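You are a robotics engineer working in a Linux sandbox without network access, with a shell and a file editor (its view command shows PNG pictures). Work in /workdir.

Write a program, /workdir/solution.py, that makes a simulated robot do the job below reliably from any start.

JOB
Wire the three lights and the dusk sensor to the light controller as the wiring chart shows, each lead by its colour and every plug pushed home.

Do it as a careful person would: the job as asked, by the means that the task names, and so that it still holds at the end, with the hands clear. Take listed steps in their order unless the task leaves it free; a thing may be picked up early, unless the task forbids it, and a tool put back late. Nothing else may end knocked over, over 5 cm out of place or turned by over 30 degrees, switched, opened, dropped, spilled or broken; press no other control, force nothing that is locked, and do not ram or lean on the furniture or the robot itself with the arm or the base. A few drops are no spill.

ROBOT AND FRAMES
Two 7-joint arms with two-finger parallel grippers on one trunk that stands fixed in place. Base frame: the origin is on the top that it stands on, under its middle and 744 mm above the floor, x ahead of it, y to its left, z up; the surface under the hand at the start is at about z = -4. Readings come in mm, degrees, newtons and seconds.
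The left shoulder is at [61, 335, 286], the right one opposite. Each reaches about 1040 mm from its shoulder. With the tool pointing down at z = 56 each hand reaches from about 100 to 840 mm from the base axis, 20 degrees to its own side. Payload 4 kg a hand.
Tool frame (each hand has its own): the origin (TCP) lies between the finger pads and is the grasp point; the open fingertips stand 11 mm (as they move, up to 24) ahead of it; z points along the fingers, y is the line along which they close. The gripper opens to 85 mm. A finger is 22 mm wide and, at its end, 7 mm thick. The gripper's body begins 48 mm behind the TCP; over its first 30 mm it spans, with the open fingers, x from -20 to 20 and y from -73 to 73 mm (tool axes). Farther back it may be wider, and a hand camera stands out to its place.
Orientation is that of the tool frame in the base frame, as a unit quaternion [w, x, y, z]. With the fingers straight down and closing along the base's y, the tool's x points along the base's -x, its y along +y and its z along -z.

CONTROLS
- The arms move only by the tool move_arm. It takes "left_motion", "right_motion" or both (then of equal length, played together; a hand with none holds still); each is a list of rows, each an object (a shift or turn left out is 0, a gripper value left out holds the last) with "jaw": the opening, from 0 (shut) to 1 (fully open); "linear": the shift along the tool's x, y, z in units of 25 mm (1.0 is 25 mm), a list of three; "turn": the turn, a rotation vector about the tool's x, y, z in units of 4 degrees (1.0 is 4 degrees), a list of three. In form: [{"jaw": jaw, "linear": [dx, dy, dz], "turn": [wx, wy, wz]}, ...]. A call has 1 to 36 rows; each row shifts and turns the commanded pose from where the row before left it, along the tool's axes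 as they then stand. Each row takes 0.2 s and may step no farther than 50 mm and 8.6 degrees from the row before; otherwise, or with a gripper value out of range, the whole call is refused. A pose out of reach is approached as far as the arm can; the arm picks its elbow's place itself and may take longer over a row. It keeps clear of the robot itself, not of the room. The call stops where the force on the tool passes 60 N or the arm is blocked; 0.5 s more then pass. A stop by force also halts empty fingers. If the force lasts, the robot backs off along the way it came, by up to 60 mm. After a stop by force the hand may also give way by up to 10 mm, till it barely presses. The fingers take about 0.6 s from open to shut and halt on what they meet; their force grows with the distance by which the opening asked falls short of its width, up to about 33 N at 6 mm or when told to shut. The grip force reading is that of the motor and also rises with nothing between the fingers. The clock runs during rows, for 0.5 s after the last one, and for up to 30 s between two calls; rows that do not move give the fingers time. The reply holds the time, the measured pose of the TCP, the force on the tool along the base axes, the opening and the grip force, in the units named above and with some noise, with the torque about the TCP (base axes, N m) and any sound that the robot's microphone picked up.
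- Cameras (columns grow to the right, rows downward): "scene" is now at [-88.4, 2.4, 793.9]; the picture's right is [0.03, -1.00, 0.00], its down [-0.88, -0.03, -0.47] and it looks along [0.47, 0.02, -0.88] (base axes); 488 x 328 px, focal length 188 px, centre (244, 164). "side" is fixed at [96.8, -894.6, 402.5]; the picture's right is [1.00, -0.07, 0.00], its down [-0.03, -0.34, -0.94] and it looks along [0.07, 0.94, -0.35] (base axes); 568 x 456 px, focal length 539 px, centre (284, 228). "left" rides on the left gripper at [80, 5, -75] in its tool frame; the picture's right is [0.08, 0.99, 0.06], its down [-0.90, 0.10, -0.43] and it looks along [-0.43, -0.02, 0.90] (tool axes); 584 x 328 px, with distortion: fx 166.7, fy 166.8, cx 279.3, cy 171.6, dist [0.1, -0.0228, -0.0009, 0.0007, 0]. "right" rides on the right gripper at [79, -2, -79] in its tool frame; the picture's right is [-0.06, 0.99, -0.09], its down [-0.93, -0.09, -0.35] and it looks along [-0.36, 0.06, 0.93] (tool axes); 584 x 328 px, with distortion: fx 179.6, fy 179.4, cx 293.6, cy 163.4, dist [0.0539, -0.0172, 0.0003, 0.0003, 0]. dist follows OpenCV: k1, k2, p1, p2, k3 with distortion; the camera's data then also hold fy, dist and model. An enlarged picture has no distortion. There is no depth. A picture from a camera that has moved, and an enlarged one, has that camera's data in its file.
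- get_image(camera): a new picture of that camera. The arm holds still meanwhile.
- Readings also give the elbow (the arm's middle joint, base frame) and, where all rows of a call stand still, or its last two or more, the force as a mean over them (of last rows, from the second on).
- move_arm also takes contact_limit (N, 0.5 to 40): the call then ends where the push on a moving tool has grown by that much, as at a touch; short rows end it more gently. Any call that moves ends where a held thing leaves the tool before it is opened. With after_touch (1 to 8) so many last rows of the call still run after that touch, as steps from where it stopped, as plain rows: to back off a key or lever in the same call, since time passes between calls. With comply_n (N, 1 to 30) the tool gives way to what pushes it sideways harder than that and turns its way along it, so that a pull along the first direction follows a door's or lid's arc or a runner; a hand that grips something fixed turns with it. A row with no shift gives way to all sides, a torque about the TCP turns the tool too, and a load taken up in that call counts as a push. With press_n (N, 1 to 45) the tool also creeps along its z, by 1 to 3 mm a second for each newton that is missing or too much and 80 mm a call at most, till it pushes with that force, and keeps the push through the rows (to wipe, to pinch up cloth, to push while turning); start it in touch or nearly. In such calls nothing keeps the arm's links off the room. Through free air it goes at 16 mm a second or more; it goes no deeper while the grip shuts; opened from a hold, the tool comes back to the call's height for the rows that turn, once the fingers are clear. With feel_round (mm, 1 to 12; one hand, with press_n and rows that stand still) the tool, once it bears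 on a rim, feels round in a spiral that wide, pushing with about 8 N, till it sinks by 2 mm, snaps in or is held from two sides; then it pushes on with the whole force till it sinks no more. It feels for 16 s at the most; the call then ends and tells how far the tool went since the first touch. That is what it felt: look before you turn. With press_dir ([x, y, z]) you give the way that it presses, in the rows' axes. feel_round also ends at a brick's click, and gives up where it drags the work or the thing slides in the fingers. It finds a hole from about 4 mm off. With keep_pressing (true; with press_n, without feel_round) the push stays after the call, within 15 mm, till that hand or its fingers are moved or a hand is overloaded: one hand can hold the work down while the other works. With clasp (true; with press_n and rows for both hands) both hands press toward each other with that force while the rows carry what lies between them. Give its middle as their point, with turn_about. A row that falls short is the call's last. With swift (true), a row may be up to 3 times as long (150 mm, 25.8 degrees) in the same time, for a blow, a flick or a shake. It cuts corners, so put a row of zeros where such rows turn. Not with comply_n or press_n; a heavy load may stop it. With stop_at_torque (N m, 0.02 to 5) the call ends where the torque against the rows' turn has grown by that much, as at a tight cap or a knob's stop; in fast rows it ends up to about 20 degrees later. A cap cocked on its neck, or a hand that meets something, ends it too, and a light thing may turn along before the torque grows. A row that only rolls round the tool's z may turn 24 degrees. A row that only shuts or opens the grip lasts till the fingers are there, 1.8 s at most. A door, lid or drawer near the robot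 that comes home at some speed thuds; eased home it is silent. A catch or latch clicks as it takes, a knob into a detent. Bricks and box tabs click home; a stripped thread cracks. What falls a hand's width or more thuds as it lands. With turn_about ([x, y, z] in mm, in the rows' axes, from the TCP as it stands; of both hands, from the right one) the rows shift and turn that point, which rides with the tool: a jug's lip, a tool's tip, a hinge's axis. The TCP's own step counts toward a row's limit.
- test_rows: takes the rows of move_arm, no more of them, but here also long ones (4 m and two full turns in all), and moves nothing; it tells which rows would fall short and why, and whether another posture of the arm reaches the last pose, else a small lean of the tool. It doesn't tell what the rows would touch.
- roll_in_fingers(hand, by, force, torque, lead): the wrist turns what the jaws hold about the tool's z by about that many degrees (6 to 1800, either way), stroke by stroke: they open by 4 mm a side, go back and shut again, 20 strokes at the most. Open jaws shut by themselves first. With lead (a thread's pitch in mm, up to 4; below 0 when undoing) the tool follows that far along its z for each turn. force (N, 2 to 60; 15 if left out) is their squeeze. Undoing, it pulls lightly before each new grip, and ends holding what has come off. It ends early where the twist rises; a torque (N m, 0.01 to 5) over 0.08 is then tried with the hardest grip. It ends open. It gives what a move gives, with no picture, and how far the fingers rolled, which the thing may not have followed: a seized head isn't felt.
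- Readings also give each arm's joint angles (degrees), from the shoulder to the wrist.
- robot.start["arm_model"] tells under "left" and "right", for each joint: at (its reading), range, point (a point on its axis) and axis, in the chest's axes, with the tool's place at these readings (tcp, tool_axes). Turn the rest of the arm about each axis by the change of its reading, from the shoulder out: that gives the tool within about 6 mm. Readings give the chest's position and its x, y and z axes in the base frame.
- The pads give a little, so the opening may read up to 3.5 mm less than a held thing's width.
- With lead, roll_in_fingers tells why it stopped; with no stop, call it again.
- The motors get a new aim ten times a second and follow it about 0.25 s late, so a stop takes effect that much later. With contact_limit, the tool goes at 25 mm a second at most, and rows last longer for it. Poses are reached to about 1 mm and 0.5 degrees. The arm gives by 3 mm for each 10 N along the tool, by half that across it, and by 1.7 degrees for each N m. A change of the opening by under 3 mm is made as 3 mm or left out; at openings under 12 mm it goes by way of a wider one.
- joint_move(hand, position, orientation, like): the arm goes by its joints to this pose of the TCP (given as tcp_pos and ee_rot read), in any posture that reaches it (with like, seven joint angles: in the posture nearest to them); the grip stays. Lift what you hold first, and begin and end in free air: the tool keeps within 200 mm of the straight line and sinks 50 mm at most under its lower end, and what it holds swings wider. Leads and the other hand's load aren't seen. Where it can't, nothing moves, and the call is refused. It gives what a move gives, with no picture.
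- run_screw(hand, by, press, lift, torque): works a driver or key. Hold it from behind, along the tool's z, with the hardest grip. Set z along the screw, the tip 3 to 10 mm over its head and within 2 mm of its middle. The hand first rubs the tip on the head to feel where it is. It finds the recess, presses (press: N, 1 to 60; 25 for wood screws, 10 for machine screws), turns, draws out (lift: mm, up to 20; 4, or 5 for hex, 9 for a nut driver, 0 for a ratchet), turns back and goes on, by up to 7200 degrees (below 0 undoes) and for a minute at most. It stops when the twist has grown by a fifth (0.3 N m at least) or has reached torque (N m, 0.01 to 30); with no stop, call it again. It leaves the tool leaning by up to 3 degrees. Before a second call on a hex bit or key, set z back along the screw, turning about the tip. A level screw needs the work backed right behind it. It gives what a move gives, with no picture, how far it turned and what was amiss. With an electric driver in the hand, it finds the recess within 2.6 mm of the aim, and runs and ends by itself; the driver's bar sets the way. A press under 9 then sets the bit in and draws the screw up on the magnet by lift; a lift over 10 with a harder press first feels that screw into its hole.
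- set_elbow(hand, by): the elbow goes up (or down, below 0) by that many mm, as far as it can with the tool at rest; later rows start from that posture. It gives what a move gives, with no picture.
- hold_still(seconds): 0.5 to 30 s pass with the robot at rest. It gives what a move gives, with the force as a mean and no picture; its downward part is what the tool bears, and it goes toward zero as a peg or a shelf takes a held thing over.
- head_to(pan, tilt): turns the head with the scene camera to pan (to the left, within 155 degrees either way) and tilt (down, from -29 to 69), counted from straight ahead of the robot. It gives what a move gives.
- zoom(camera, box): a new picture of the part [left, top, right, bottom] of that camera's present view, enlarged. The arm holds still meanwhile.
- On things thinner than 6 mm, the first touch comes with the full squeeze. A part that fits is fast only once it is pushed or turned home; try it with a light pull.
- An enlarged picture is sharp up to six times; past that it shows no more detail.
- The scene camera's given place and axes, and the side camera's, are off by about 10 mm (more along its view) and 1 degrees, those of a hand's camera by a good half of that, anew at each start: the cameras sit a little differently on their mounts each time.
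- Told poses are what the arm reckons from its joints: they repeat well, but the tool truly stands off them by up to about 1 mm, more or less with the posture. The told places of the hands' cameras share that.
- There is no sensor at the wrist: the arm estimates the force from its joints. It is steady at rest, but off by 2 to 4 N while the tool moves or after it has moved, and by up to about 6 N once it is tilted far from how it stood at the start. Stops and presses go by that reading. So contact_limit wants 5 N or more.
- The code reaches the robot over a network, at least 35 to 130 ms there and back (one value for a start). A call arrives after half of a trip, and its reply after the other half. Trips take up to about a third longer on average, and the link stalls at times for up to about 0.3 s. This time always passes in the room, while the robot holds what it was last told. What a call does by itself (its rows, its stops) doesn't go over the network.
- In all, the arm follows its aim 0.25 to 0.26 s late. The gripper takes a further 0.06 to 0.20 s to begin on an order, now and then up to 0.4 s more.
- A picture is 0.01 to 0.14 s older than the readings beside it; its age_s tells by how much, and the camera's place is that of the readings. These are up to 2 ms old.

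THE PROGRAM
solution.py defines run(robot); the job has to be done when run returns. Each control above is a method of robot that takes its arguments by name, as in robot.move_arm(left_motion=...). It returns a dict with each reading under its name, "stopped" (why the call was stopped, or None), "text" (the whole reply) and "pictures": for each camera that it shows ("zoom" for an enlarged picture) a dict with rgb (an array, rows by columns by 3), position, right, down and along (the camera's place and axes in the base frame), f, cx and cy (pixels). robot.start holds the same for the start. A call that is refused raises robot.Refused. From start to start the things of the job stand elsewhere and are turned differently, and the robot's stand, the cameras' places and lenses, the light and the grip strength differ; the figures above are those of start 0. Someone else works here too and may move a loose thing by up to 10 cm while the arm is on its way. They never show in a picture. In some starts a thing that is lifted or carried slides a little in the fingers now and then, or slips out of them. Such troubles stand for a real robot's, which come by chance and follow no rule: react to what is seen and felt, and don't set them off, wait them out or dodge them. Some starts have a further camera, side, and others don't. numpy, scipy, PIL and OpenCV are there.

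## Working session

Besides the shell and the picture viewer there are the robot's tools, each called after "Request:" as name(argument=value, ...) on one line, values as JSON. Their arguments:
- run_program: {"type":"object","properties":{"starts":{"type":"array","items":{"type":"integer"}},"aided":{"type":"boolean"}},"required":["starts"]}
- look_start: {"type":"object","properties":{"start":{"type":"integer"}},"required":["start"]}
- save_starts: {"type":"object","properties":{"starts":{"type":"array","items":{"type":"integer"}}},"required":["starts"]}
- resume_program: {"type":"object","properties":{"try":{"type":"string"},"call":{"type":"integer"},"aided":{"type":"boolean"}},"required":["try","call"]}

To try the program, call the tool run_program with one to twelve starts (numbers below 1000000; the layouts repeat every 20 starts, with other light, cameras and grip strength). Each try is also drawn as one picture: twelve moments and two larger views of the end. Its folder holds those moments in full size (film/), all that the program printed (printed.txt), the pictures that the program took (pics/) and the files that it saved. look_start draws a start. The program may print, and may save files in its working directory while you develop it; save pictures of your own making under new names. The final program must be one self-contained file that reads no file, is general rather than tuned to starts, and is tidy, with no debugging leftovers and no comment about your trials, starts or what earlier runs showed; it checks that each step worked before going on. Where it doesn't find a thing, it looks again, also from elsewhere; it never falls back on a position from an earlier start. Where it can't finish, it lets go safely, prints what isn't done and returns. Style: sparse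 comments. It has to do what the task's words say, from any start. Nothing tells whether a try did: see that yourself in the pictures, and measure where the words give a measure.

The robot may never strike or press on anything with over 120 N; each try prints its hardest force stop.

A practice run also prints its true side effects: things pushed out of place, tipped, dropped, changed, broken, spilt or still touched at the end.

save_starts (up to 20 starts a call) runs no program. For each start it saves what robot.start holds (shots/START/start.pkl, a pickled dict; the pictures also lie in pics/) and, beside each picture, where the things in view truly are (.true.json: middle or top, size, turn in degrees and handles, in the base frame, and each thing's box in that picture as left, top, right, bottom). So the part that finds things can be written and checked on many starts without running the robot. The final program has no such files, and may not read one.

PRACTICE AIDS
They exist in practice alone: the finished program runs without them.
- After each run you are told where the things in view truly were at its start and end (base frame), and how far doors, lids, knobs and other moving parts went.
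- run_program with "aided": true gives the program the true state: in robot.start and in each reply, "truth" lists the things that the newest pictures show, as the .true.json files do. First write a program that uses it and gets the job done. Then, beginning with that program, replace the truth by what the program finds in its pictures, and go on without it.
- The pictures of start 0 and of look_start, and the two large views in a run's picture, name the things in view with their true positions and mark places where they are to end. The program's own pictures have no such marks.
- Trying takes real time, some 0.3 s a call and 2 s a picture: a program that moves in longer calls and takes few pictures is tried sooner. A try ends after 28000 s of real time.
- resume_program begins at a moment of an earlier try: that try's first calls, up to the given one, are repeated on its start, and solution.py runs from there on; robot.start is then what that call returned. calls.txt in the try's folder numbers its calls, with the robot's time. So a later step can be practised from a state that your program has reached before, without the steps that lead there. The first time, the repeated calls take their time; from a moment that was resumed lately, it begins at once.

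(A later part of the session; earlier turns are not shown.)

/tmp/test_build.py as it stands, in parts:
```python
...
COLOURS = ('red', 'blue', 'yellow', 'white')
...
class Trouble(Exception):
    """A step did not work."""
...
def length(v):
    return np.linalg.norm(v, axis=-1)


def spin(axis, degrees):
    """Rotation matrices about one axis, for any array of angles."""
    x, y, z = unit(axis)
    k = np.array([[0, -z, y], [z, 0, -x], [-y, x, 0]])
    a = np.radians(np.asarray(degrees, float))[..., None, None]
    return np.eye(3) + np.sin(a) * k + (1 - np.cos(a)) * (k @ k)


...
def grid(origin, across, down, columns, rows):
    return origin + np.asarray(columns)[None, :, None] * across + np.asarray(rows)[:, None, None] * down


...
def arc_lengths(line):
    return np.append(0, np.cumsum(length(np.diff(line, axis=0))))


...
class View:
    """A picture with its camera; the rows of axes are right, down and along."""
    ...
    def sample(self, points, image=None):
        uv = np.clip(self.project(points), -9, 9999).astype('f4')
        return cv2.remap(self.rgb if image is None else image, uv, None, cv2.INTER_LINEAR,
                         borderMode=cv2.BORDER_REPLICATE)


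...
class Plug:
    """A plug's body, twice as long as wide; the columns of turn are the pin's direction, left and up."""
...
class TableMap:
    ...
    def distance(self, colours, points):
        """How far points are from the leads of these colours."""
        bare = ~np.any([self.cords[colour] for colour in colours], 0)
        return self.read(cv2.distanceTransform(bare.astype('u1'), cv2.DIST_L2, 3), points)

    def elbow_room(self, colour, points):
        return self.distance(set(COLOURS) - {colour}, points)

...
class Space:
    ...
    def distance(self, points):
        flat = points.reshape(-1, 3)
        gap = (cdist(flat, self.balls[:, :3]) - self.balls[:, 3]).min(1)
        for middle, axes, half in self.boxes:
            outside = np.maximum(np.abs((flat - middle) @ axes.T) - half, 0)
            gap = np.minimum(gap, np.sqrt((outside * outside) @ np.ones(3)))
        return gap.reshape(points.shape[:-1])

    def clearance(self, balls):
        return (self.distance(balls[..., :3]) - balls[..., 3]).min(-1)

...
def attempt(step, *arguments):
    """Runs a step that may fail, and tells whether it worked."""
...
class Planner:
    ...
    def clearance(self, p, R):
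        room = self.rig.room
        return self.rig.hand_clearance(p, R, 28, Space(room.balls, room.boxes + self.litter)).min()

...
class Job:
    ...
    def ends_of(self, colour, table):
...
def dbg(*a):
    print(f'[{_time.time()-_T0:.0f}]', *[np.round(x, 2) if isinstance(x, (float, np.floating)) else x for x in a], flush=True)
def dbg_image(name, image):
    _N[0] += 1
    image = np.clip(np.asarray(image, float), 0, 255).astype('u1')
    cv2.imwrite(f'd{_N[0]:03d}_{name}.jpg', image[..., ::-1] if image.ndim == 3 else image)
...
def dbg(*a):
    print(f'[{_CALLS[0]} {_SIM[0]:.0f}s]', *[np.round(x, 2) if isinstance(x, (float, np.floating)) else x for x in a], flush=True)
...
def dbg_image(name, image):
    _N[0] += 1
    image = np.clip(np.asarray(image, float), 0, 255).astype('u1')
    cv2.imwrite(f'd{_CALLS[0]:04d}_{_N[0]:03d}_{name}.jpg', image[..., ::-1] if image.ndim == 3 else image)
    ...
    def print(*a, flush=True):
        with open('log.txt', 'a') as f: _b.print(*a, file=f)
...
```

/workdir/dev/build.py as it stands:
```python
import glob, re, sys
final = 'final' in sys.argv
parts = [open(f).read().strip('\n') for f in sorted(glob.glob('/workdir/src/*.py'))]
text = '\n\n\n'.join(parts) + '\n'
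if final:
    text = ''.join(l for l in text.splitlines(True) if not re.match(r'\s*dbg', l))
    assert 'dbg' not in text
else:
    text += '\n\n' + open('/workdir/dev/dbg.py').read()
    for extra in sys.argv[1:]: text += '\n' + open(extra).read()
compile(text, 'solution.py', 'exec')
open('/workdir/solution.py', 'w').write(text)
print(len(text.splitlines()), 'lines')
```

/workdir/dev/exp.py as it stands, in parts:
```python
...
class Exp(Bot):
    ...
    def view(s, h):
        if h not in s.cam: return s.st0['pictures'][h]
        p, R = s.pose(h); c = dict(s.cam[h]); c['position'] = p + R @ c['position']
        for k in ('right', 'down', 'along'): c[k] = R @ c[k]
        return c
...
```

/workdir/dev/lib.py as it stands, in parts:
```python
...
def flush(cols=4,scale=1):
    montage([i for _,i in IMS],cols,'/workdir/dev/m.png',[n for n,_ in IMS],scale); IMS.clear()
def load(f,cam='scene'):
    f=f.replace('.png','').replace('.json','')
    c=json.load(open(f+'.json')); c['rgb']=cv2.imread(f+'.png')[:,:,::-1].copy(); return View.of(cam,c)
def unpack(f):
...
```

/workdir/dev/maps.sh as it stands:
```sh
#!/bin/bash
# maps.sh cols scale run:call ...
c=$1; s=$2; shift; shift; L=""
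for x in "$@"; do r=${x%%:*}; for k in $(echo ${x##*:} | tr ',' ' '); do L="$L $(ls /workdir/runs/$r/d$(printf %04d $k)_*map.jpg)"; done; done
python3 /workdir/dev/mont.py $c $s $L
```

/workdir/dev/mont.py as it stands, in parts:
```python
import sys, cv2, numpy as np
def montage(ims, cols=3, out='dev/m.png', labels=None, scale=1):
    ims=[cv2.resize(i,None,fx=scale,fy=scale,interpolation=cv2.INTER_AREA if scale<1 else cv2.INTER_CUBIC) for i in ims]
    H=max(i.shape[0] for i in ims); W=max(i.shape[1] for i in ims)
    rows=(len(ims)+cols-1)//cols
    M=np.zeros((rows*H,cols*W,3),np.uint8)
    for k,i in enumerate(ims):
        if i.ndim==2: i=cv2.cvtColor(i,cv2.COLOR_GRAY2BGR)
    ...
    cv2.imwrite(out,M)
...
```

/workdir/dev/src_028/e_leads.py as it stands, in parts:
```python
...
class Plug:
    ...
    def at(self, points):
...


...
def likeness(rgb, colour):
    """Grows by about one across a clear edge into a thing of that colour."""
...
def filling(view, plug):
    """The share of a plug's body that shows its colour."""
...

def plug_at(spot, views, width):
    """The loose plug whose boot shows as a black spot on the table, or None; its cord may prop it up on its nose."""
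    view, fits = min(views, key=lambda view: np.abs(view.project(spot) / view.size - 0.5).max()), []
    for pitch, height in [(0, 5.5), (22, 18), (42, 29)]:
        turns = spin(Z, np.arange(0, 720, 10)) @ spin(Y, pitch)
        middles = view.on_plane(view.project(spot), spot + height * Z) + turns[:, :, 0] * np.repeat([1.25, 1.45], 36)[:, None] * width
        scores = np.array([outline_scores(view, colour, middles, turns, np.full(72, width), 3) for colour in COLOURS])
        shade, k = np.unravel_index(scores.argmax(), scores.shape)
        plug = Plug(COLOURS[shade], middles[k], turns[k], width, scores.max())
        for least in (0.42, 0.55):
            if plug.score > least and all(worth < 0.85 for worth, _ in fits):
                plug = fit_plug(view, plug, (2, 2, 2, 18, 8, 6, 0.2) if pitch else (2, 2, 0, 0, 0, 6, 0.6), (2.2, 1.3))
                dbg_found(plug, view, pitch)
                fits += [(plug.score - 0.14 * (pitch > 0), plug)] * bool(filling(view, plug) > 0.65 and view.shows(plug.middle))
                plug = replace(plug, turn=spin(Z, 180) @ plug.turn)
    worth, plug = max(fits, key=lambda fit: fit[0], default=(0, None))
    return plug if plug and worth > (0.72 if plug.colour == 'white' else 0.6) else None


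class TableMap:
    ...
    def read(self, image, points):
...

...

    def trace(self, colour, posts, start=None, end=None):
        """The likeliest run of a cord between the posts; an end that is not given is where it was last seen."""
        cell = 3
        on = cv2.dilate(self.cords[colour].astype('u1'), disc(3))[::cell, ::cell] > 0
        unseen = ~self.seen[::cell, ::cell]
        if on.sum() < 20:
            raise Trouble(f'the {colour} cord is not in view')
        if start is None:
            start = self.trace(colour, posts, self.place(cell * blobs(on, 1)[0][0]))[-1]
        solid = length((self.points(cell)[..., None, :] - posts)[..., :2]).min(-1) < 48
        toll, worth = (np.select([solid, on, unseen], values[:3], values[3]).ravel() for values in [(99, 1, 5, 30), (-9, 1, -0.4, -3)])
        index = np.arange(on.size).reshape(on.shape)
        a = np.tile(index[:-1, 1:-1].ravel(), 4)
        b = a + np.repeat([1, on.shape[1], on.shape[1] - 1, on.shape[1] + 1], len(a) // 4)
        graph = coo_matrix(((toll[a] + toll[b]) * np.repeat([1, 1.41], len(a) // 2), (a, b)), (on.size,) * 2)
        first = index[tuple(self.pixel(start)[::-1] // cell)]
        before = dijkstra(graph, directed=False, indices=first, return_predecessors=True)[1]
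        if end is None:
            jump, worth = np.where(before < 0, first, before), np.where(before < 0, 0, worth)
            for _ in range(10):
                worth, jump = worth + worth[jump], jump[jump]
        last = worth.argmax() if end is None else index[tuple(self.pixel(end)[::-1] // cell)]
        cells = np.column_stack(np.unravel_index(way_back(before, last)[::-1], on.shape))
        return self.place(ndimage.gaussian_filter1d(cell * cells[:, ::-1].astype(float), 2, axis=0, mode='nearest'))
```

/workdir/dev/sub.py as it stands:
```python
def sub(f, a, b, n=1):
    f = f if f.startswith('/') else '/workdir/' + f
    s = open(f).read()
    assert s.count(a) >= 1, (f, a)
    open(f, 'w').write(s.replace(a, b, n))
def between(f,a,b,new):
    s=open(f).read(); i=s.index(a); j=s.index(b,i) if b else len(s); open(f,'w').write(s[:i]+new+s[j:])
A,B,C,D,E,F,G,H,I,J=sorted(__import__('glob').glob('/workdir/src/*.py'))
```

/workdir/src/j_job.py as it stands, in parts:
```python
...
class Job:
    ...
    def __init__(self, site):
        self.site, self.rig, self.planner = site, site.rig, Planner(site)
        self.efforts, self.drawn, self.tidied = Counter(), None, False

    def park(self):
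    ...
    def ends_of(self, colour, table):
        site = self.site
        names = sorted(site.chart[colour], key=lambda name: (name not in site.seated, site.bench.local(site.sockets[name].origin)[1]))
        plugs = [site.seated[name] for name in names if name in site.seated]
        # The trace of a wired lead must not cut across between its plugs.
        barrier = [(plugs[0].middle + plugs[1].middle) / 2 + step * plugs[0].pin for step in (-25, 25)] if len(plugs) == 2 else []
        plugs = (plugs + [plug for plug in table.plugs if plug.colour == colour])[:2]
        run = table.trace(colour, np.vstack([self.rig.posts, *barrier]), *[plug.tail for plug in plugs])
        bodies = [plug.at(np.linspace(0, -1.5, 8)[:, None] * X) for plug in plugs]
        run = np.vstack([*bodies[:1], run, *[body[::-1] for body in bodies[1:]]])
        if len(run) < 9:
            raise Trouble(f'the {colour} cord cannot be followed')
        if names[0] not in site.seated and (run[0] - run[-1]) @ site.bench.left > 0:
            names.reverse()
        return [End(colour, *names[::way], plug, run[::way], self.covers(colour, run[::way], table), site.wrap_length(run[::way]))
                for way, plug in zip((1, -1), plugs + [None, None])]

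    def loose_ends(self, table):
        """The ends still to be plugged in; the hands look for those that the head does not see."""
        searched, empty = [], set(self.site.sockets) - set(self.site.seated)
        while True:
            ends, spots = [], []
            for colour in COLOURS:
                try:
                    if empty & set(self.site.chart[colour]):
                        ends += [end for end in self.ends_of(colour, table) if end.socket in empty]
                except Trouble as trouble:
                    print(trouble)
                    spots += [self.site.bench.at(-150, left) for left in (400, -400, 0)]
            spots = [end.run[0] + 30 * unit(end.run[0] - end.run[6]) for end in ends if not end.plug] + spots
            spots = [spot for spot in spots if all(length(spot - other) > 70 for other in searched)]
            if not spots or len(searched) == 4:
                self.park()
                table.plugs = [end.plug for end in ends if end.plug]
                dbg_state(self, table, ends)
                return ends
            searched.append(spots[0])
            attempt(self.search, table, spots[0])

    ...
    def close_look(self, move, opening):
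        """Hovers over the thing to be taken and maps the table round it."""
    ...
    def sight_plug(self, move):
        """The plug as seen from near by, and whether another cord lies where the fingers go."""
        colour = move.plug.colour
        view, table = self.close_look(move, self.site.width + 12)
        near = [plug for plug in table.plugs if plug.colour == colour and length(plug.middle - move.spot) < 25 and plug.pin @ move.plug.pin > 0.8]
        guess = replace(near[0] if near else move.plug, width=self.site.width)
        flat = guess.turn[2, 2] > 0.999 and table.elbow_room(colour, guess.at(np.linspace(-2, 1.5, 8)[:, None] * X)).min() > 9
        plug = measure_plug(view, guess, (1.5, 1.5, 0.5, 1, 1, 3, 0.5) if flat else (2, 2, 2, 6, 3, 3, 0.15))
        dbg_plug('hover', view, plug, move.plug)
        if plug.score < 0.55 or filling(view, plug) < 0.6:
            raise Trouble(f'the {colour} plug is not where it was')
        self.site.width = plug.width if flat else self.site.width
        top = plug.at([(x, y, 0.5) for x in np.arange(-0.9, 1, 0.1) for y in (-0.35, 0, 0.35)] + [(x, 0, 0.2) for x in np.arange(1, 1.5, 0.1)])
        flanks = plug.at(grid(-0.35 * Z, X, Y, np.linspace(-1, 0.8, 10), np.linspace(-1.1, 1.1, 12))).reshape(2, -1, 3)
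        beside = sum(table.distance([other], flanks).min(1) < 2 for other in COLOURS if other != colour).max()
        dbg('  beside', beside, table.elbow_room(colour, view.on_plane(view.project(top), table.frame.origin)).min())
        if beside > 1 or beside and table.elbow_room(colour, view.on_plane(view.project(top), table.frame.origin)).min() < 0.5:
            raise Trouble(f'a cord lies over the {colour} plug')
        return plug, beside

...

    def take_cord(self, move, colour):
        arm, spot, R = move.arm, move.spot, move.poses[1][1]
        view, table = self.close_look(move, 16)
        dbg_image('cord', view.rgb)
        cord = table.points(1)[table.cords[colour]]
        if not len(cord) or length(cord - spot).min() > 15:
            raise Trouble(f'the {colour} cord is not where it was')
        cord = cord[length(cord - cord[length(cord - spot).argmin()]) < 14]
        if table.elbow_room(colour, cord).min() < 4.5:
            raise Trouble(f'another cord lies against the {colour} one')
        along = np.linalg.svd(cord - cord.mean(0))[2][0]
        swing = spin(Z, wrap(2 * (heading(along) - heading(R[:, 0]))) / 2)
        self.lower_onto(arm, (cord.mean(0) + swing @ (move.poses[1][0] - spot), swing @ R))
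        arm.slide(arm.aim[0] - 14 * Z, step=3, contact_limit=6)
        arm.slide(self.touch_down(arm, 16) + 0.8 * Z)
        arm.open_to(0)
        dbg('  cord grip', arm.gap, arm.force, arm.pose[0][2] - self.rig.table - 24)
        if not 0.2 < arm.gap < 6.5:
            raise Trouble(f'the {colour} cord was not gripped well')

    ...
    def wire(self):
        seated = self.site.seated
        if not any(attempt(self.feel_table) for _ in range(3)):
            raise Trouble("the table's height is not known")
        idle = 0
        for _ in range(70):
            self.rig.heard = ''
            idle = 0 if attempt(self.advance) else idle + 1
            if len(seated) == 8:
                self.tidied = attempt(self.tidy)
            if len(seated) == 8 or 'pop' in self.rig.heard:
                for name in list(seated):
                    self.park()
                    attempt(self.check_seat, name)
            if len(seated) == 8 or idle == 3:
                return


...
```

```bash
cd /workdir && rm -rf dev/src_031 && cp -r src dev/src_031 && python3 - <<'E'
exec(open('dev/sub.py').read())
sub(E, '''def plug_at(spot, views, width):''', '''def backwards(view, plug):
    """Whether the pin was taken for the boot: the fit is weak and the cord shows at the other end."""
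    points = [[(way * x, y, 0) for x in (1.75, 1.85, 1.95)] for way in (1, -1) for y in (-0.45, 0, 0.45)]
    nose, tail = likeness(view.sample(plug.at(points)), plug.colour).mean(1).reshape(2, 3) @ [-0.5, 1, -0.5]
    return plug.score < 0.88 and nose > max(tail, 0) + 0.6


def plug_at(spot, views, width):''')
sub(E, '''    return plug if plug and worth > (0.72 if plug.colour == 'white' else 0.6) else None
''', '''    if not plug or worth < (0.72 if plug.colour == 'white' else 0.6):
        return None
    dbg('  backwards', plug.colour, plug.middle, plug.score) if backwards(view, plug) else 0
    return replace(plug, turn=plug.turn @ spin(Z, 180 * backwards(view, plug)))
''')
sub(J, '''        if plug.score < 0.55 or filling(view, plug) < 0.6:
            raise Trouble(f'the {colour} plug is not where it was')
''', '''        if plug.score < 0.55 or filling(view, plug) < 0.6 or backwards(view, plug):
            raise Trouble(f'the {colour} plug does not lie as it seemed to')
''')
# loops
sub(E, '''    def trace(self, colour, posts, start=None, end=None):
        """The likeliest run of a cord between the posts; an end that is not given is where it was last seen."""''',
'''    def trace(self, colour, posts, start=None, end=None, known=None):
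        """The likeliest run of a cord between the posts; an end that is not given is where it is last seen, off a known run."""''')
sub(E, '''        index = np.arange(on.size).reshape(on.shape)
''', '''        if known is not None:
            worth[cdist(self.points(cell).reshape(-1, 3), known[::3]).min(1) < 12] = 0
        index = np.arange(on.size).reshape(on.shape)
''')
sub(J, '''        # The trace of a wired lead must not cut across between its plugs.
        barrier = [(plugs[0].middle + plugs[1].middle) / 2 + step * plugs[0].pin for step in (-25, 25)] if len(plugs) == 2 else []
        plugs = (plugs + [plug for plug in table.plugs if plug.colour == colour])[:2]
        run = table.trace(colour, np.vstack([self.rig.posts, *barrier]), *[plug.tail for plug in plugs])
''', '''        if len(plugs) == 2:
            run = table.loop(self.rig.posts, *plugs)
        else:
            plugs = (plugs + [plug for plug in table.plugs if plug.colour == colour])[:2]
            run = table.trace(colour, self.rig.posts, *[plug.tail for plug in plugs])
''')
open(E, 'a').write('''
    def loop(self, posts, first, last):
        """The run of a wired lead, which cuts across neither between its plugs nor where it crosses itself."""
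        posts = np.vstack([posts, (first.middle + last.middle) / 2 + np.outer([-25, 25], first.pin)])
        run = self.trace(first.colour, posts, first.tail, last.tail)
        out = self.trace(first.colour, posts, first.tail, known=run)
        if arc_lengths(run)[-1] > 400 or length(run - out[-1]).min() < 30:
            return run
        return np.vstack([out, self.trace(first.colour, posts, out[-1], last.tail)])
''')
E
tail -25 src/e_leads.py | head -16; cat dev/at.py
```

```text
        toll, worth = (np.select([solid, on, unseen], values[:3], values[3]).ravel() for values in [(99, 1, 5, 30), (-9, 1, -0.4, -3)])
        if known is not None:
            worth[cdist(self.points(cell).reshape(-1, 3), known[::3]).min(1) < 12] = 0
        index = np.arange(on.size).reshape(on.shape)
        a = np.tile(index[:-1, 1:-1].ravel(), 4)
        b = a + np.repeat([1, on.shape[1], on.shape[1] - 1, on.shape[1] + 1], len(a) // 4)
        graph = coo_matrix(((toll[a] + toll[b]) * np.repeat([1, 1.41], len(a) // 2), (a, b)), (on.size,) * 2)
        first = index[tuple(self.pixel(start)[::-1] // cell)]
        before = dijkstra(graph, directed=False, indices=first, return_predecessors=True)[1]
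        if end is None:
            jump, worth = np.where(before < 0, first, before), np.where(before < 0, 0, worth)
            for _ in range(10):
                worth, jump = worth + worth[jump], jump[jump]
        last = worth.argmax() if end is None else index[tuple(self.pixel(end)[::-1] // cell)]
        cells = np.column_stack(np.unravel_index(way_back(before, last)[::-1], on.shape))
        return self.place(ndimage.gaussian_filter1d(cell * cells[:, ::-1].astype(float), 2, axis=0, mode='nearest'))
exec(open('/workdir/dev/lib.py').read())
CH={'red':('A','STEP'),'blue':('B','POST'),'yellow':('C','SENSOR'),'white':('D','SPOT')}
def at(run,call):
    """state at the map drawn at that call"""
    rig,site,views,tr=restore(glob.glob(f'/workdir/runs/{run}/*site.pkl')[0]); site.chart=CH
    num=lambda f:int(os.path.basename(f)[1:5])
    prev=max([0]+[num(f) for f in glob.glob(f'/workdir/runs/{run}/*map.jpg') if num(f)<call])
    job=Job(site); m=None
    for f in sorted(glob.glob(f'/workdir/runs/{run}/*views.pkl')):
        if prev<num(f)<=call:
            views,blinds,seated,table,state,head=unpack(f)[:6]
            if m is None:
                rig.state=state; rig.head=head; site.seated=seated; rig.table=site.bench.origin[2]=table; site.furnish(); m=TableMap(site.bench,40,430,630)
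                for a in rig.arms.values(): a.aim=a.pose
            m.add(views,blinds,16.3)
            for h in seated.values(): m.plugs=[p for p in m.plugs if p.colour!=h.colour or length(np.cross(unit(h.middle-views[0].position),p.middle-h.middle))>16]
    site.width=np.median([p.width for p in m.plugs]+[16])-0.3
    E={e.socket:e for c in COLOURS for e in job.ends_of(c,m) if e.socket not in site.seated}; m.plugs=[e.plug for e in E.values() if e.plug]
    return rig,site,job,m,E
```

```bash
cd /workdir && cat > dev/t36.py <<'E'
import sys
ARGS=sys.argv[1:]
exec(open('/workdir/dev/at.py').read())
def dbg(*a): pass
for d in sorted(sum([glob.glob(f'/workdir/runs/{a}*') for a in ARGS], [])):
    maps = sorted(glob.glob(d + '/*map.jpg'))
    if not maps: continue
    r = os.path.basename(d); c = int(os.path.basename(maps[-1])[1:5])
    rig, site, job, m, E = at(r, c)
    if len(site.seated) < 8: continue
    runs = [job.ends_of(col, m)[0].run for col in COLOURS]
    print(r, c, [(int(arc_lengths(run)[-1]), int(rig.stand.distance(run).min())) for run in runs], flush=True)
E
(python3 dev/t36.py 028 031 > /tmp/a.txt 2>&1 &  python3 dev/t36.py 029 > /tmp/b.txt 2>&1; wait); cat /tmp/a.txt /tmp/b.txt
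```

```text
028_start261 826 [(631, 27), (646, 12), (620, 40), (646, 52)]
028_start266 806 [(599, 55), (622, 92), (559, 126), (621, 14)]
028_start267 643 [(653, 110), (675, 208), (636, 17), (628, 46)]
028_start268 703 [(592, 74), (617, 71), (609, 43), (599, 62)]
028_start269 956 [(636, 17), (692, 35), (663, 70), (617, 24)]
028_start270 513 [(603, 39), (623, 34), (628, 24), (624, 60)]
028_start272 791 [(607, 20), (629, 18), (615, 89), (583, 100)]
028_start273 1225 [(615, 15), (671, 17), (606, 101), (597, 70)]
028_start274 850 [(344, 240), (640, 211), (660, 15), (631, 106)]
028_start275 757 [(601, 232), (617, 212), (631, 8), (621, 28)]
028_start276 820 [(617, 38), (681, 44), (635, 52), (631, 29)]
031_start300 795 [(604, 40), (598, 46), (648, 26), (610, 84)]
031_start301 954 [(644, 23), (639, 14), (623, 66), (626, 17)]
031_start303 556 [(622, 103), (603, 46), (595, 101), (619, 79)]
031_start304 769 [(530, 115), (629, 63), (641, 29), (620, 40)]
031_start306 1224 [(607, 51), (622, 77), (630, 13), (603, 51)]
031_start309 843 [(645, 34), (645, 44), (633, 70), (611, 20)]
031_start377 2379 [(603, 1), (617, 60), (633, 0), (435, 3)]
029_start281 1167 [(625, 9), (670, 13), (623, 36), (630, 38)]
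029_start282 848 [(604, 62), (612, 73), (658, 74), (656, 32)]
029_start283 568 [(611, 73), (603, 91), (623, 36), (619, 90)]
029_start285 1372 [(515, 134), (598, 84), (582, 87), (616, 51)]
029_start289 969 [(617, 30), (551, 72), (626, 73), (628, 17)]
029_start291 971 [(625, 97), (615, 59), (607, 18), (638, 25)]
029_start293 1087 [(636, 11), (621, 16), (642, 47), (617, 42)]
029_start296 1392 [(602, 117), (638, 57), (792, 53), (604, 45)]
029_start297 1103 [(609, 72), (853, 12), (728, 0), (642, 19)]
029_start298 714 [(515, 62), (617, 54), (624, 60), (559, 106)]
029_start317 1521 [(498, 97), (603, 71), (636, -2), (603, 0)]
029_start337 1108 [(578, 83), (606, 83), (597, -3), (692, 32)]
```

```bash
cd /workdir && bash dev/maps.sh 2 0.55 028_start274:850 029_start298:714 029_start317:1521 029_start297:1103
```

```text
(no output)
```

View /workdir/dev/m.png

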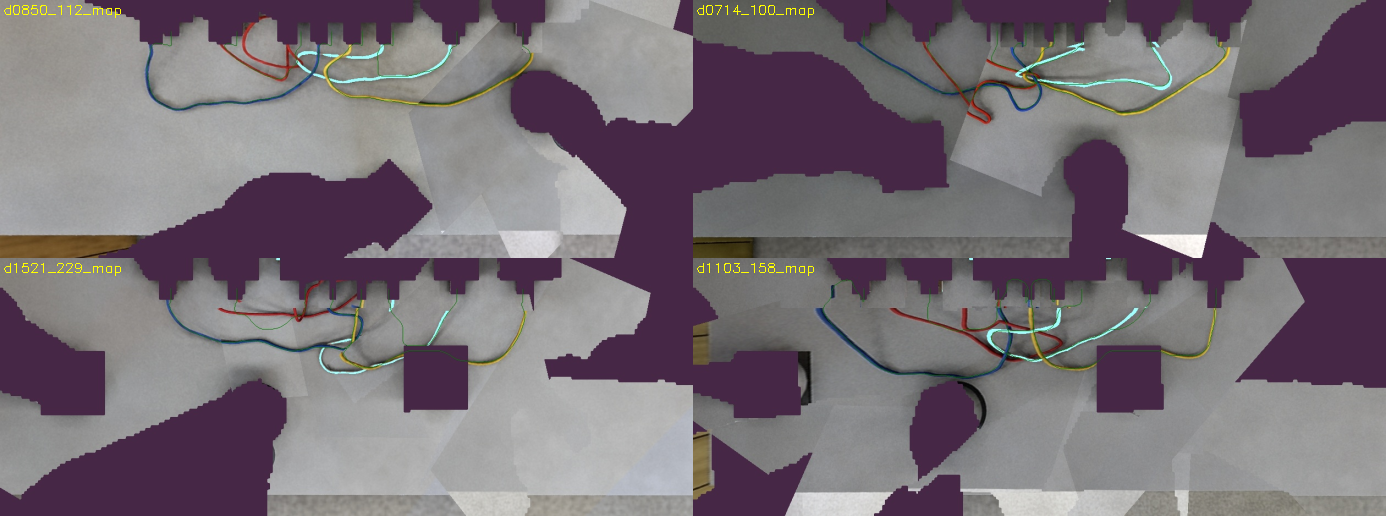

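```bash
cd /workdir && python3 - <<'E'
exec(open('dev/sub.py').read())
sub(E, "arc_lengths(run)[-1] > 400 or", "arc_lengths(run)[-1] > 450 or")
between(J, "    def take_cord(self, move, colour):", "        along = np.linalg.svd", '''    def sight_cord(self, move, colour):
        """The piece of cord to be taken; one that hangs over the table seems to lie aside until the hand is above it."""
        for _ in range(3):
            view, table = self.close_look(move, 16)
            dbg_image('cord', view.rgb)
            cord = table.points(1)[table.cords[colour]]
            if not len(cord):
                break
            nearest = cord[length(cord - move.spot).argmin()]
            dbg('  cord off', nearest - move.spot)
            if length(nearest - move.spot) < 9:
                return cord[length(cord - nearest) < 14]
            move = replace(move, poses=[(p + 0.8 * (nearest - move.spot), R) for p, R in move.poses])
            if length(nearest - move.spot) > 8 or self.planner.clearance(*move.poses[0]) < 3:
                break
        raise Trouble(f'the {colour} cord is not where it was')

    def take_cord(self, move, colour):
        arm, (p, R) = move.arm, move.poses[1]
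        cord = self.sight_cord(move, colour)
''')
sub(J, '''                return cord[length(cord - nearest) < 14]
''', '''                return cord[length(cord - nearest) < 14], table
''')
sub(J, '''        cord = self.sight_cord(move, colour)
''', '''        cord, table = self.sight_cord(move, colour)
        if table.elbow_room(colour, cord).min() < 4.5:
            raise Trouble(f'another cord lies against the {colour} one')
''')
sub(J, "swing @ (move.poses[1][0] - spot)", "swing @ (p - move.spot)")
sub(J, '''            nearest = cord[length(cord - move.spot).argmin()]
            dbg('  cord off', nearest - move.spot)
            if length(nearest - move.spot) < 9:
                return cord[length(cord - nearest) < 14], table
            move = replace(move, poses=[(p + 0.8 * (nearest - move.spot), R) for p, R in move.poses])
            if length(nearest - move.spot) > 8 or self.planner.clearance(*move.poses[0]) < 3:
                break
''', '''            miss = cord[length(cord - move.spot).argmin()] - move.spot
            dbg('  cord off', miss)
            if length(miss) < 9:
                return cord[length(cord - move.spot - miss) < 14], table
            move = replace(move, poses=[(p + 0.8 * miss, R) for p, R in move.poses])
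            if length(miss) > 40 or self.planner.clearance(*move.poses[0]) < 3:
                break
''')
sub(J, '''        self.efforts, self.drawn, self.tidied = Counter(), None, False
''', '''        self.efforts, self.drawn, self.idle, self.tidied = Counter(), None, 0, False
''')
sub(J, '''        """The ends still to be plugged in; the hands look for those that the head does not see."""''',
 '''        """The ends still to be plugged in; the hands look for hidden ones, and for hidden cord if no move was found."""''')
sub(J, '''            spots = [spot for spot in spots if all(''', '''            spots += [spot for end in ends if self.idle for spot in end.run[~table.read(table.seen, end.run)]]
            spots = [spot for spot in spots if all(''')
sub(J, '''        idle = 0
        for _ in range(70):''', '''        for _ in range(70):''')
sub(J, "            idle = 0 if attempt(self.advance) else idle + 1", "            self.idle = 0 if attempt(self.advance) else self.idle + 1")
sub(J, "or idle == 3", "or self.idle == 3")
E
python3 dev/build.py && sed -n '/def sight_cord/,/def sight_grip/p' src/j_job.py
cat > dev/t37.py <<'E'
import sys
ARGS=sys.argv[1:]
exec(open('/workdir/dev/at.py').read())
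def dbg(*a):
    if 'backwards' in a[0]: print(r, c, a[1], a[2].round(), round(a[3], 2), flush=True)
n = 0
for d in sorted(sum([glob.glob(f'/workdir/runs/{a}*') for a in ARGS], [])):
    for f in sorted(glob.glob(d + '/*map.jpg'))[1:]:
        r = os.path.basename(d); c = int(os.path.basename(f)[1:5]); n += 1
        try: at(r, c)
        except Exception as e: pass
print(n)
E
(timeout 560 python3 dev/t37.py 031_start301 031_start306 029_start285 > /tmp/a.txt 2>&1 &  timeout 560 python3 dev/t37.py 031_start377 029_start296 > /tmp/b.txt 2>&1; wait); cat /tmp/a.txt /tmp/b.txt
```

```text
2329 lines
    def sight_cord(self, move, colour):
        """The piece of cord to be taken; one that hangs over the table seems to lie aside until the hand is above it."""
        for _ in range(3):
            view, table = self.close_look(move, 16)
            dbg_image('cord', view.rgb)
            cord = table.points(1)[table.cords[colour]]
            if not len(cord):
                break
            miss = cord[length(cord - move.spot).argmin()] - move.spot
            dbg('  cord off', miss)
            if length(miss) < 9:
                return cord[length(cord - move.spot - miss) < 14], table
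            move = replace(move, poses=[(p + 0.8 * miss, R) for p, R in move.poses])
            if length(miss) > 40 or self.planner.clearance(*move.poses[0]) < 3:
                break
        raise Trouble(f'the {colour} cord is not where it was')

    def take_cord(self, move, colour):
        arm, (p, R) = move.arm, move.poses[1]
        cord, table = self.sight_cord(move, colour)
        if table.elbow_room(colour, cord).min() < 4.5:
            raise Trouble(f'another cord lies against the {colour} one')
        along = np.linalg.svd(cord - cord.mean(0))[2][0]
        swing = spin(Z, wrap(2 * (heading(along) - heading(R[:, 0]))) / 2)
        self.lower_onto(arm, (cord.mean(0) + swing @ (p - move.spot), swing @ R))
        arm.slide(arm.aim[0] - 14 * Z, step=3, contact_limit=6)
        arm.slide(self.touch_down(arm, 16) + 0.8 * Z)
        arm.open_to(0)
        dbg('  cord grip', arm.gap, arm.force, arm.pose[0][2] - self.rig.table - 24)
        if not 0.2 < arm.gap < 6.5:
            raise Trouble(f'the {colour} cord was not gripped well')

    def sight_grip(self, arm, end, grip):
029_start285 278 blue [116.  94.   3.] 0.87
029_start285 595 red [ 197. -192.    3.] 0.67
029_start285 627 blue [102. 146.   3.] 0.86
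029_start285 790 blue [134. 157.   3.] 0.86
031_start301 361 blue [ 68. -13.   5.] 0.72
031_start301 387 blue [ 69. -13.   5.] 0.72
031_start301 428 blue [ 68. -13.   5.] 0.71
031_start301 489 yellow [ 91. -85.   5.] 0.74
031_start301 582 blue [ 64. -18.   5.] 0.68
031_start306 126 white [ 244. -278.    6.] 0.8
80
029_start296 137 white [199. 151.   6.] 0.85
029_start296 562 yellow [145. -51.   6.] 0.87
029_start296 562 red [170. -80.   6.] 0.88
029_start296 667 red [170. -80.   6.] 0.87
031_start377 712 white [ 180. -455.    8.] 0.81
031_start377 872 white [ 171. -249.    8.] 0.86
031_start377 967 white [132. -95.   8.] 0.72
031_start377 1346 white [129. -80.   8.] 0.72
031_start377 1424 white [138. -95.   8.] 0.74
031_start377 1597 white [ 150. -227.    8.] 0.86
031_start377 1632 white [ 150. -228.    8.] 0.88
031_start377 1632 white [ 149. -235.    8.] 0.82
031_start377 1632 white [ 148. -235.    8.] 0.87
031_start377 1666 white [ 150. -228.    8.] 0.88
031_start377 2346 white [ 129. -339.    8.] 0.72
69
```

```bash
cd /workdir && cat > dev/t38.py <<'E'
import sys
ARGS=sys.argv[1:]
exec(open('/workdir/dev/at.py').read())
def dbg(*a): pass
_b = backwards; S = []
def backwards(view, plug):
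    b = _b(view, plug)
    if b and not (S and S[-1][1] is plug): S.append((view, plug, f'{r[-3:]}:{c}'))
    return b
for x in ARGS[1:]:
    r, cs = x.split(':')
    for c in cs.split(','): at(r, int(c))
pickle.dump([(vars(v), vars(p), n) for v, p, n in S], open(ARGS[0], 'wb'))
E
(python3 dev/t38.py /tmp/a.pkl 029_start285:278,595,627 031_start301:361,489,582 031_start306:126 & python3 dev/t38.py /tmp/b.pkl 029_start296:137,562 031_start377:712,872,967,1346,1597,1632; wait)
cat > dev/t39.py <<'E'
exec(open('/workdir/dev/lib.py').read())
for v, p, n in pickle.load(open('/tmp/a.pkl', 'rb')) + pickle.load(open('/tmp/b.pkl', 'rb')):
    view, plug = View(**v), Plug(**p)
    points = [[(way * x, y, 0) for x in (1.75, 1.85, 1.95)] for way in (1, -1) for y in (-0.45, 0, 0.45)]
    L = likeness(view.sample(plug.at(points)), plug.colour).mean(1).reshape(2, 3)
    g = plug.at(grid(0 * Z, X, Y, np.linspace(-2.8, 2.8, 224), np.linspace(-1.5, 1.5, 120)))
    im = view.sample(g)
    dbg_image(f'{n} {view.camera[0]}', im if im.shape[1] > im.shape[0] else im.transpose(1, 0, 2))
    print(n, view.camera, plug.colour, round(plug.score, 2), (L - L[:, 1:2]).round(1)[:, ::2].tolist(), backwards(view, plug))
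flush(6)
E
python3 dev/t39.py
```

```text
285:278 scene blue 0.87 [[-1.2000000476837158, -1.2000000476837158], [-0.0, 0.0]] True
285:595 scene red 0.67 [[-1.2000000476837158, -1.2000000476837158], [0.0, 0.0]] True
285:627 scene blue 0.86 [[-1.2000000476837158, -1.2000000476837158], [0.0, -0.0]] True
301:361 left blue 0.72 [[-1.600000023841858, -0.6000000238418579], [2.0999999046325684, 0.0]] True
301:489 scene yellow 0.74 [[-1.100000023841858, -1.100000023841858], [0.0, 0.0]] True
301:582 left blue 0.68 [[-1.2000000476837158, -0.20000000298023224], [1.399999976158142, -0.5]] True
306:126 right white 0.8 [[-1.5, -4.199999809265137], [-4.400000095367432, 1.5]] True
296:137 scene white 0.85 [[-1.7999999523162842, -0.6000000238418579], [0.4000000059604645, -0.10000000149011612]] True
296:562 scene yellow 0.87 [[-2.0, -2.0], [-0.0, 0.0]] True
296:562 scene red 0.88 [[-2.799999952316284, -2.700000047683716], [-0.0, -0.0]] True
377:712 right white 0.81 [[-0.0, -10.800000190734863], [2.0999999046325684, -2.0]] True
377:872 right white 0.86 [[-2.0, -2.700000047683716], [-0.10000000149011612, 0.20000000298023224]] True
377:967 right white 0.72 [[-0.20000000298023224, -1.100000023841858], [-1.600000023841858, 4.800000190734863]] True
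377:1346 right white 0.72 [[-5.599999904632568, -2.700000047683716], [6.300000190734863, 8.5]] True
377:1597 scene white 0.86 [[-2.799999952316284, -1.399999976158142], [-0.0, -0.5]] True
377:1632 scene white 0.88 [[-3.700000047683716, -1.899999976158142], [-0.30000001192092896, -0.30000001192092896]] True
377:1632 right white 0.82 [[-2.0999999046325684, -4.400000095367432], [0.30000001192092896, -1.100000023841858]] True
377:1632 right white 0.87 [[-0.8999999761581421, -3.5999999046325684], [1.100000023841858, -0.30000001192092896]] True
```

View /workdir/dev/m.png

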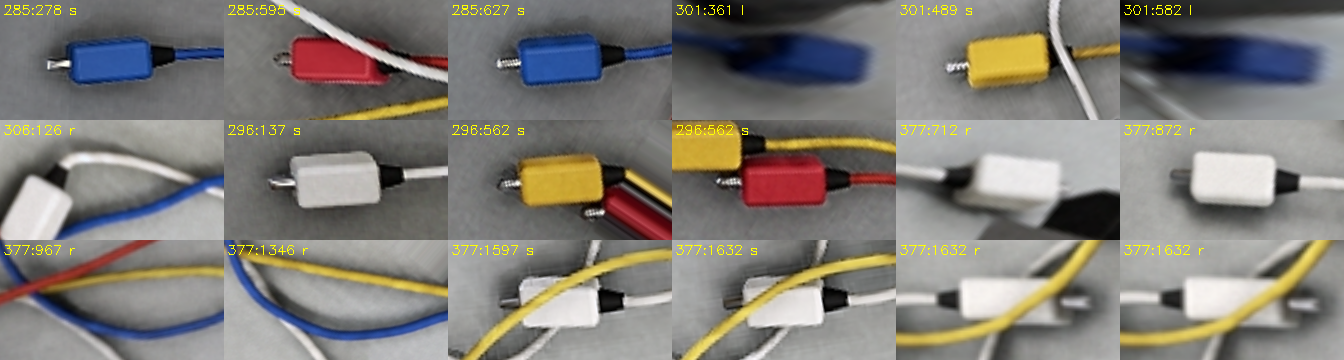

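```bash
cd /workdir && python3 - <<'E'
exec(open('dev/sub.py').read())
between(E, "def backwards(view, plug):", "def plug_at(", '''def backwards(view, plug):
    """Whether the pin was taken for the boot: nothing shows behind it, and the cord does at the other end."""
    points = [[(way * x, y, 0) for x in (1.75, 1.85, 1.95)] for way in (1, -1) for y in (0, -0.45, 0.45)]
    stripes = likeness(view.sample(plug.at(points)), plug.colour).mean(1).reshape(2, 3)
    nose, tail = stripes[:, :1] - stripes[:, 1:]
    return nose.min() > 0.5 and np.abs(tail).max() < 0.55


''')
E
python3 dev/t39.py | awk '{print $1, $NF}' | paste -sd' '
cat > dev/t35.py <<'E'
exec(open('/workdir/dev/lib.py').read())
for f in sorted(glob.glob(f'/workdir/runs/02[4-9]*/*hover.pkl') + glob.glob(f'/workdir/runs/03*/*hover.pkl')):
    view, plug, guess = unpack(f)
    if backwards(view, plug): print(f[14:-4], round(plug.score, 2))
E
python3 dev/t35.py; python3 dev/build.py
```

```text
285:278 True 285:595 True 285:627 True 301:361 False 301:489 True 301:582 False 306:126 False 296:137 True 296:562 True 296:562 True 377:712 False 377:872 True 377:967 False 377:1346 False 377:1597 True 377:1632 True 377:1632 False 377:1632 False
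024_start244/d0569_076_hover 0.71
024_start247/d0877_126_hover 0.8
031_start301/d0492_086_hover 0.72
031_start377/d1740_215_hover 0.76
2330 lines
```

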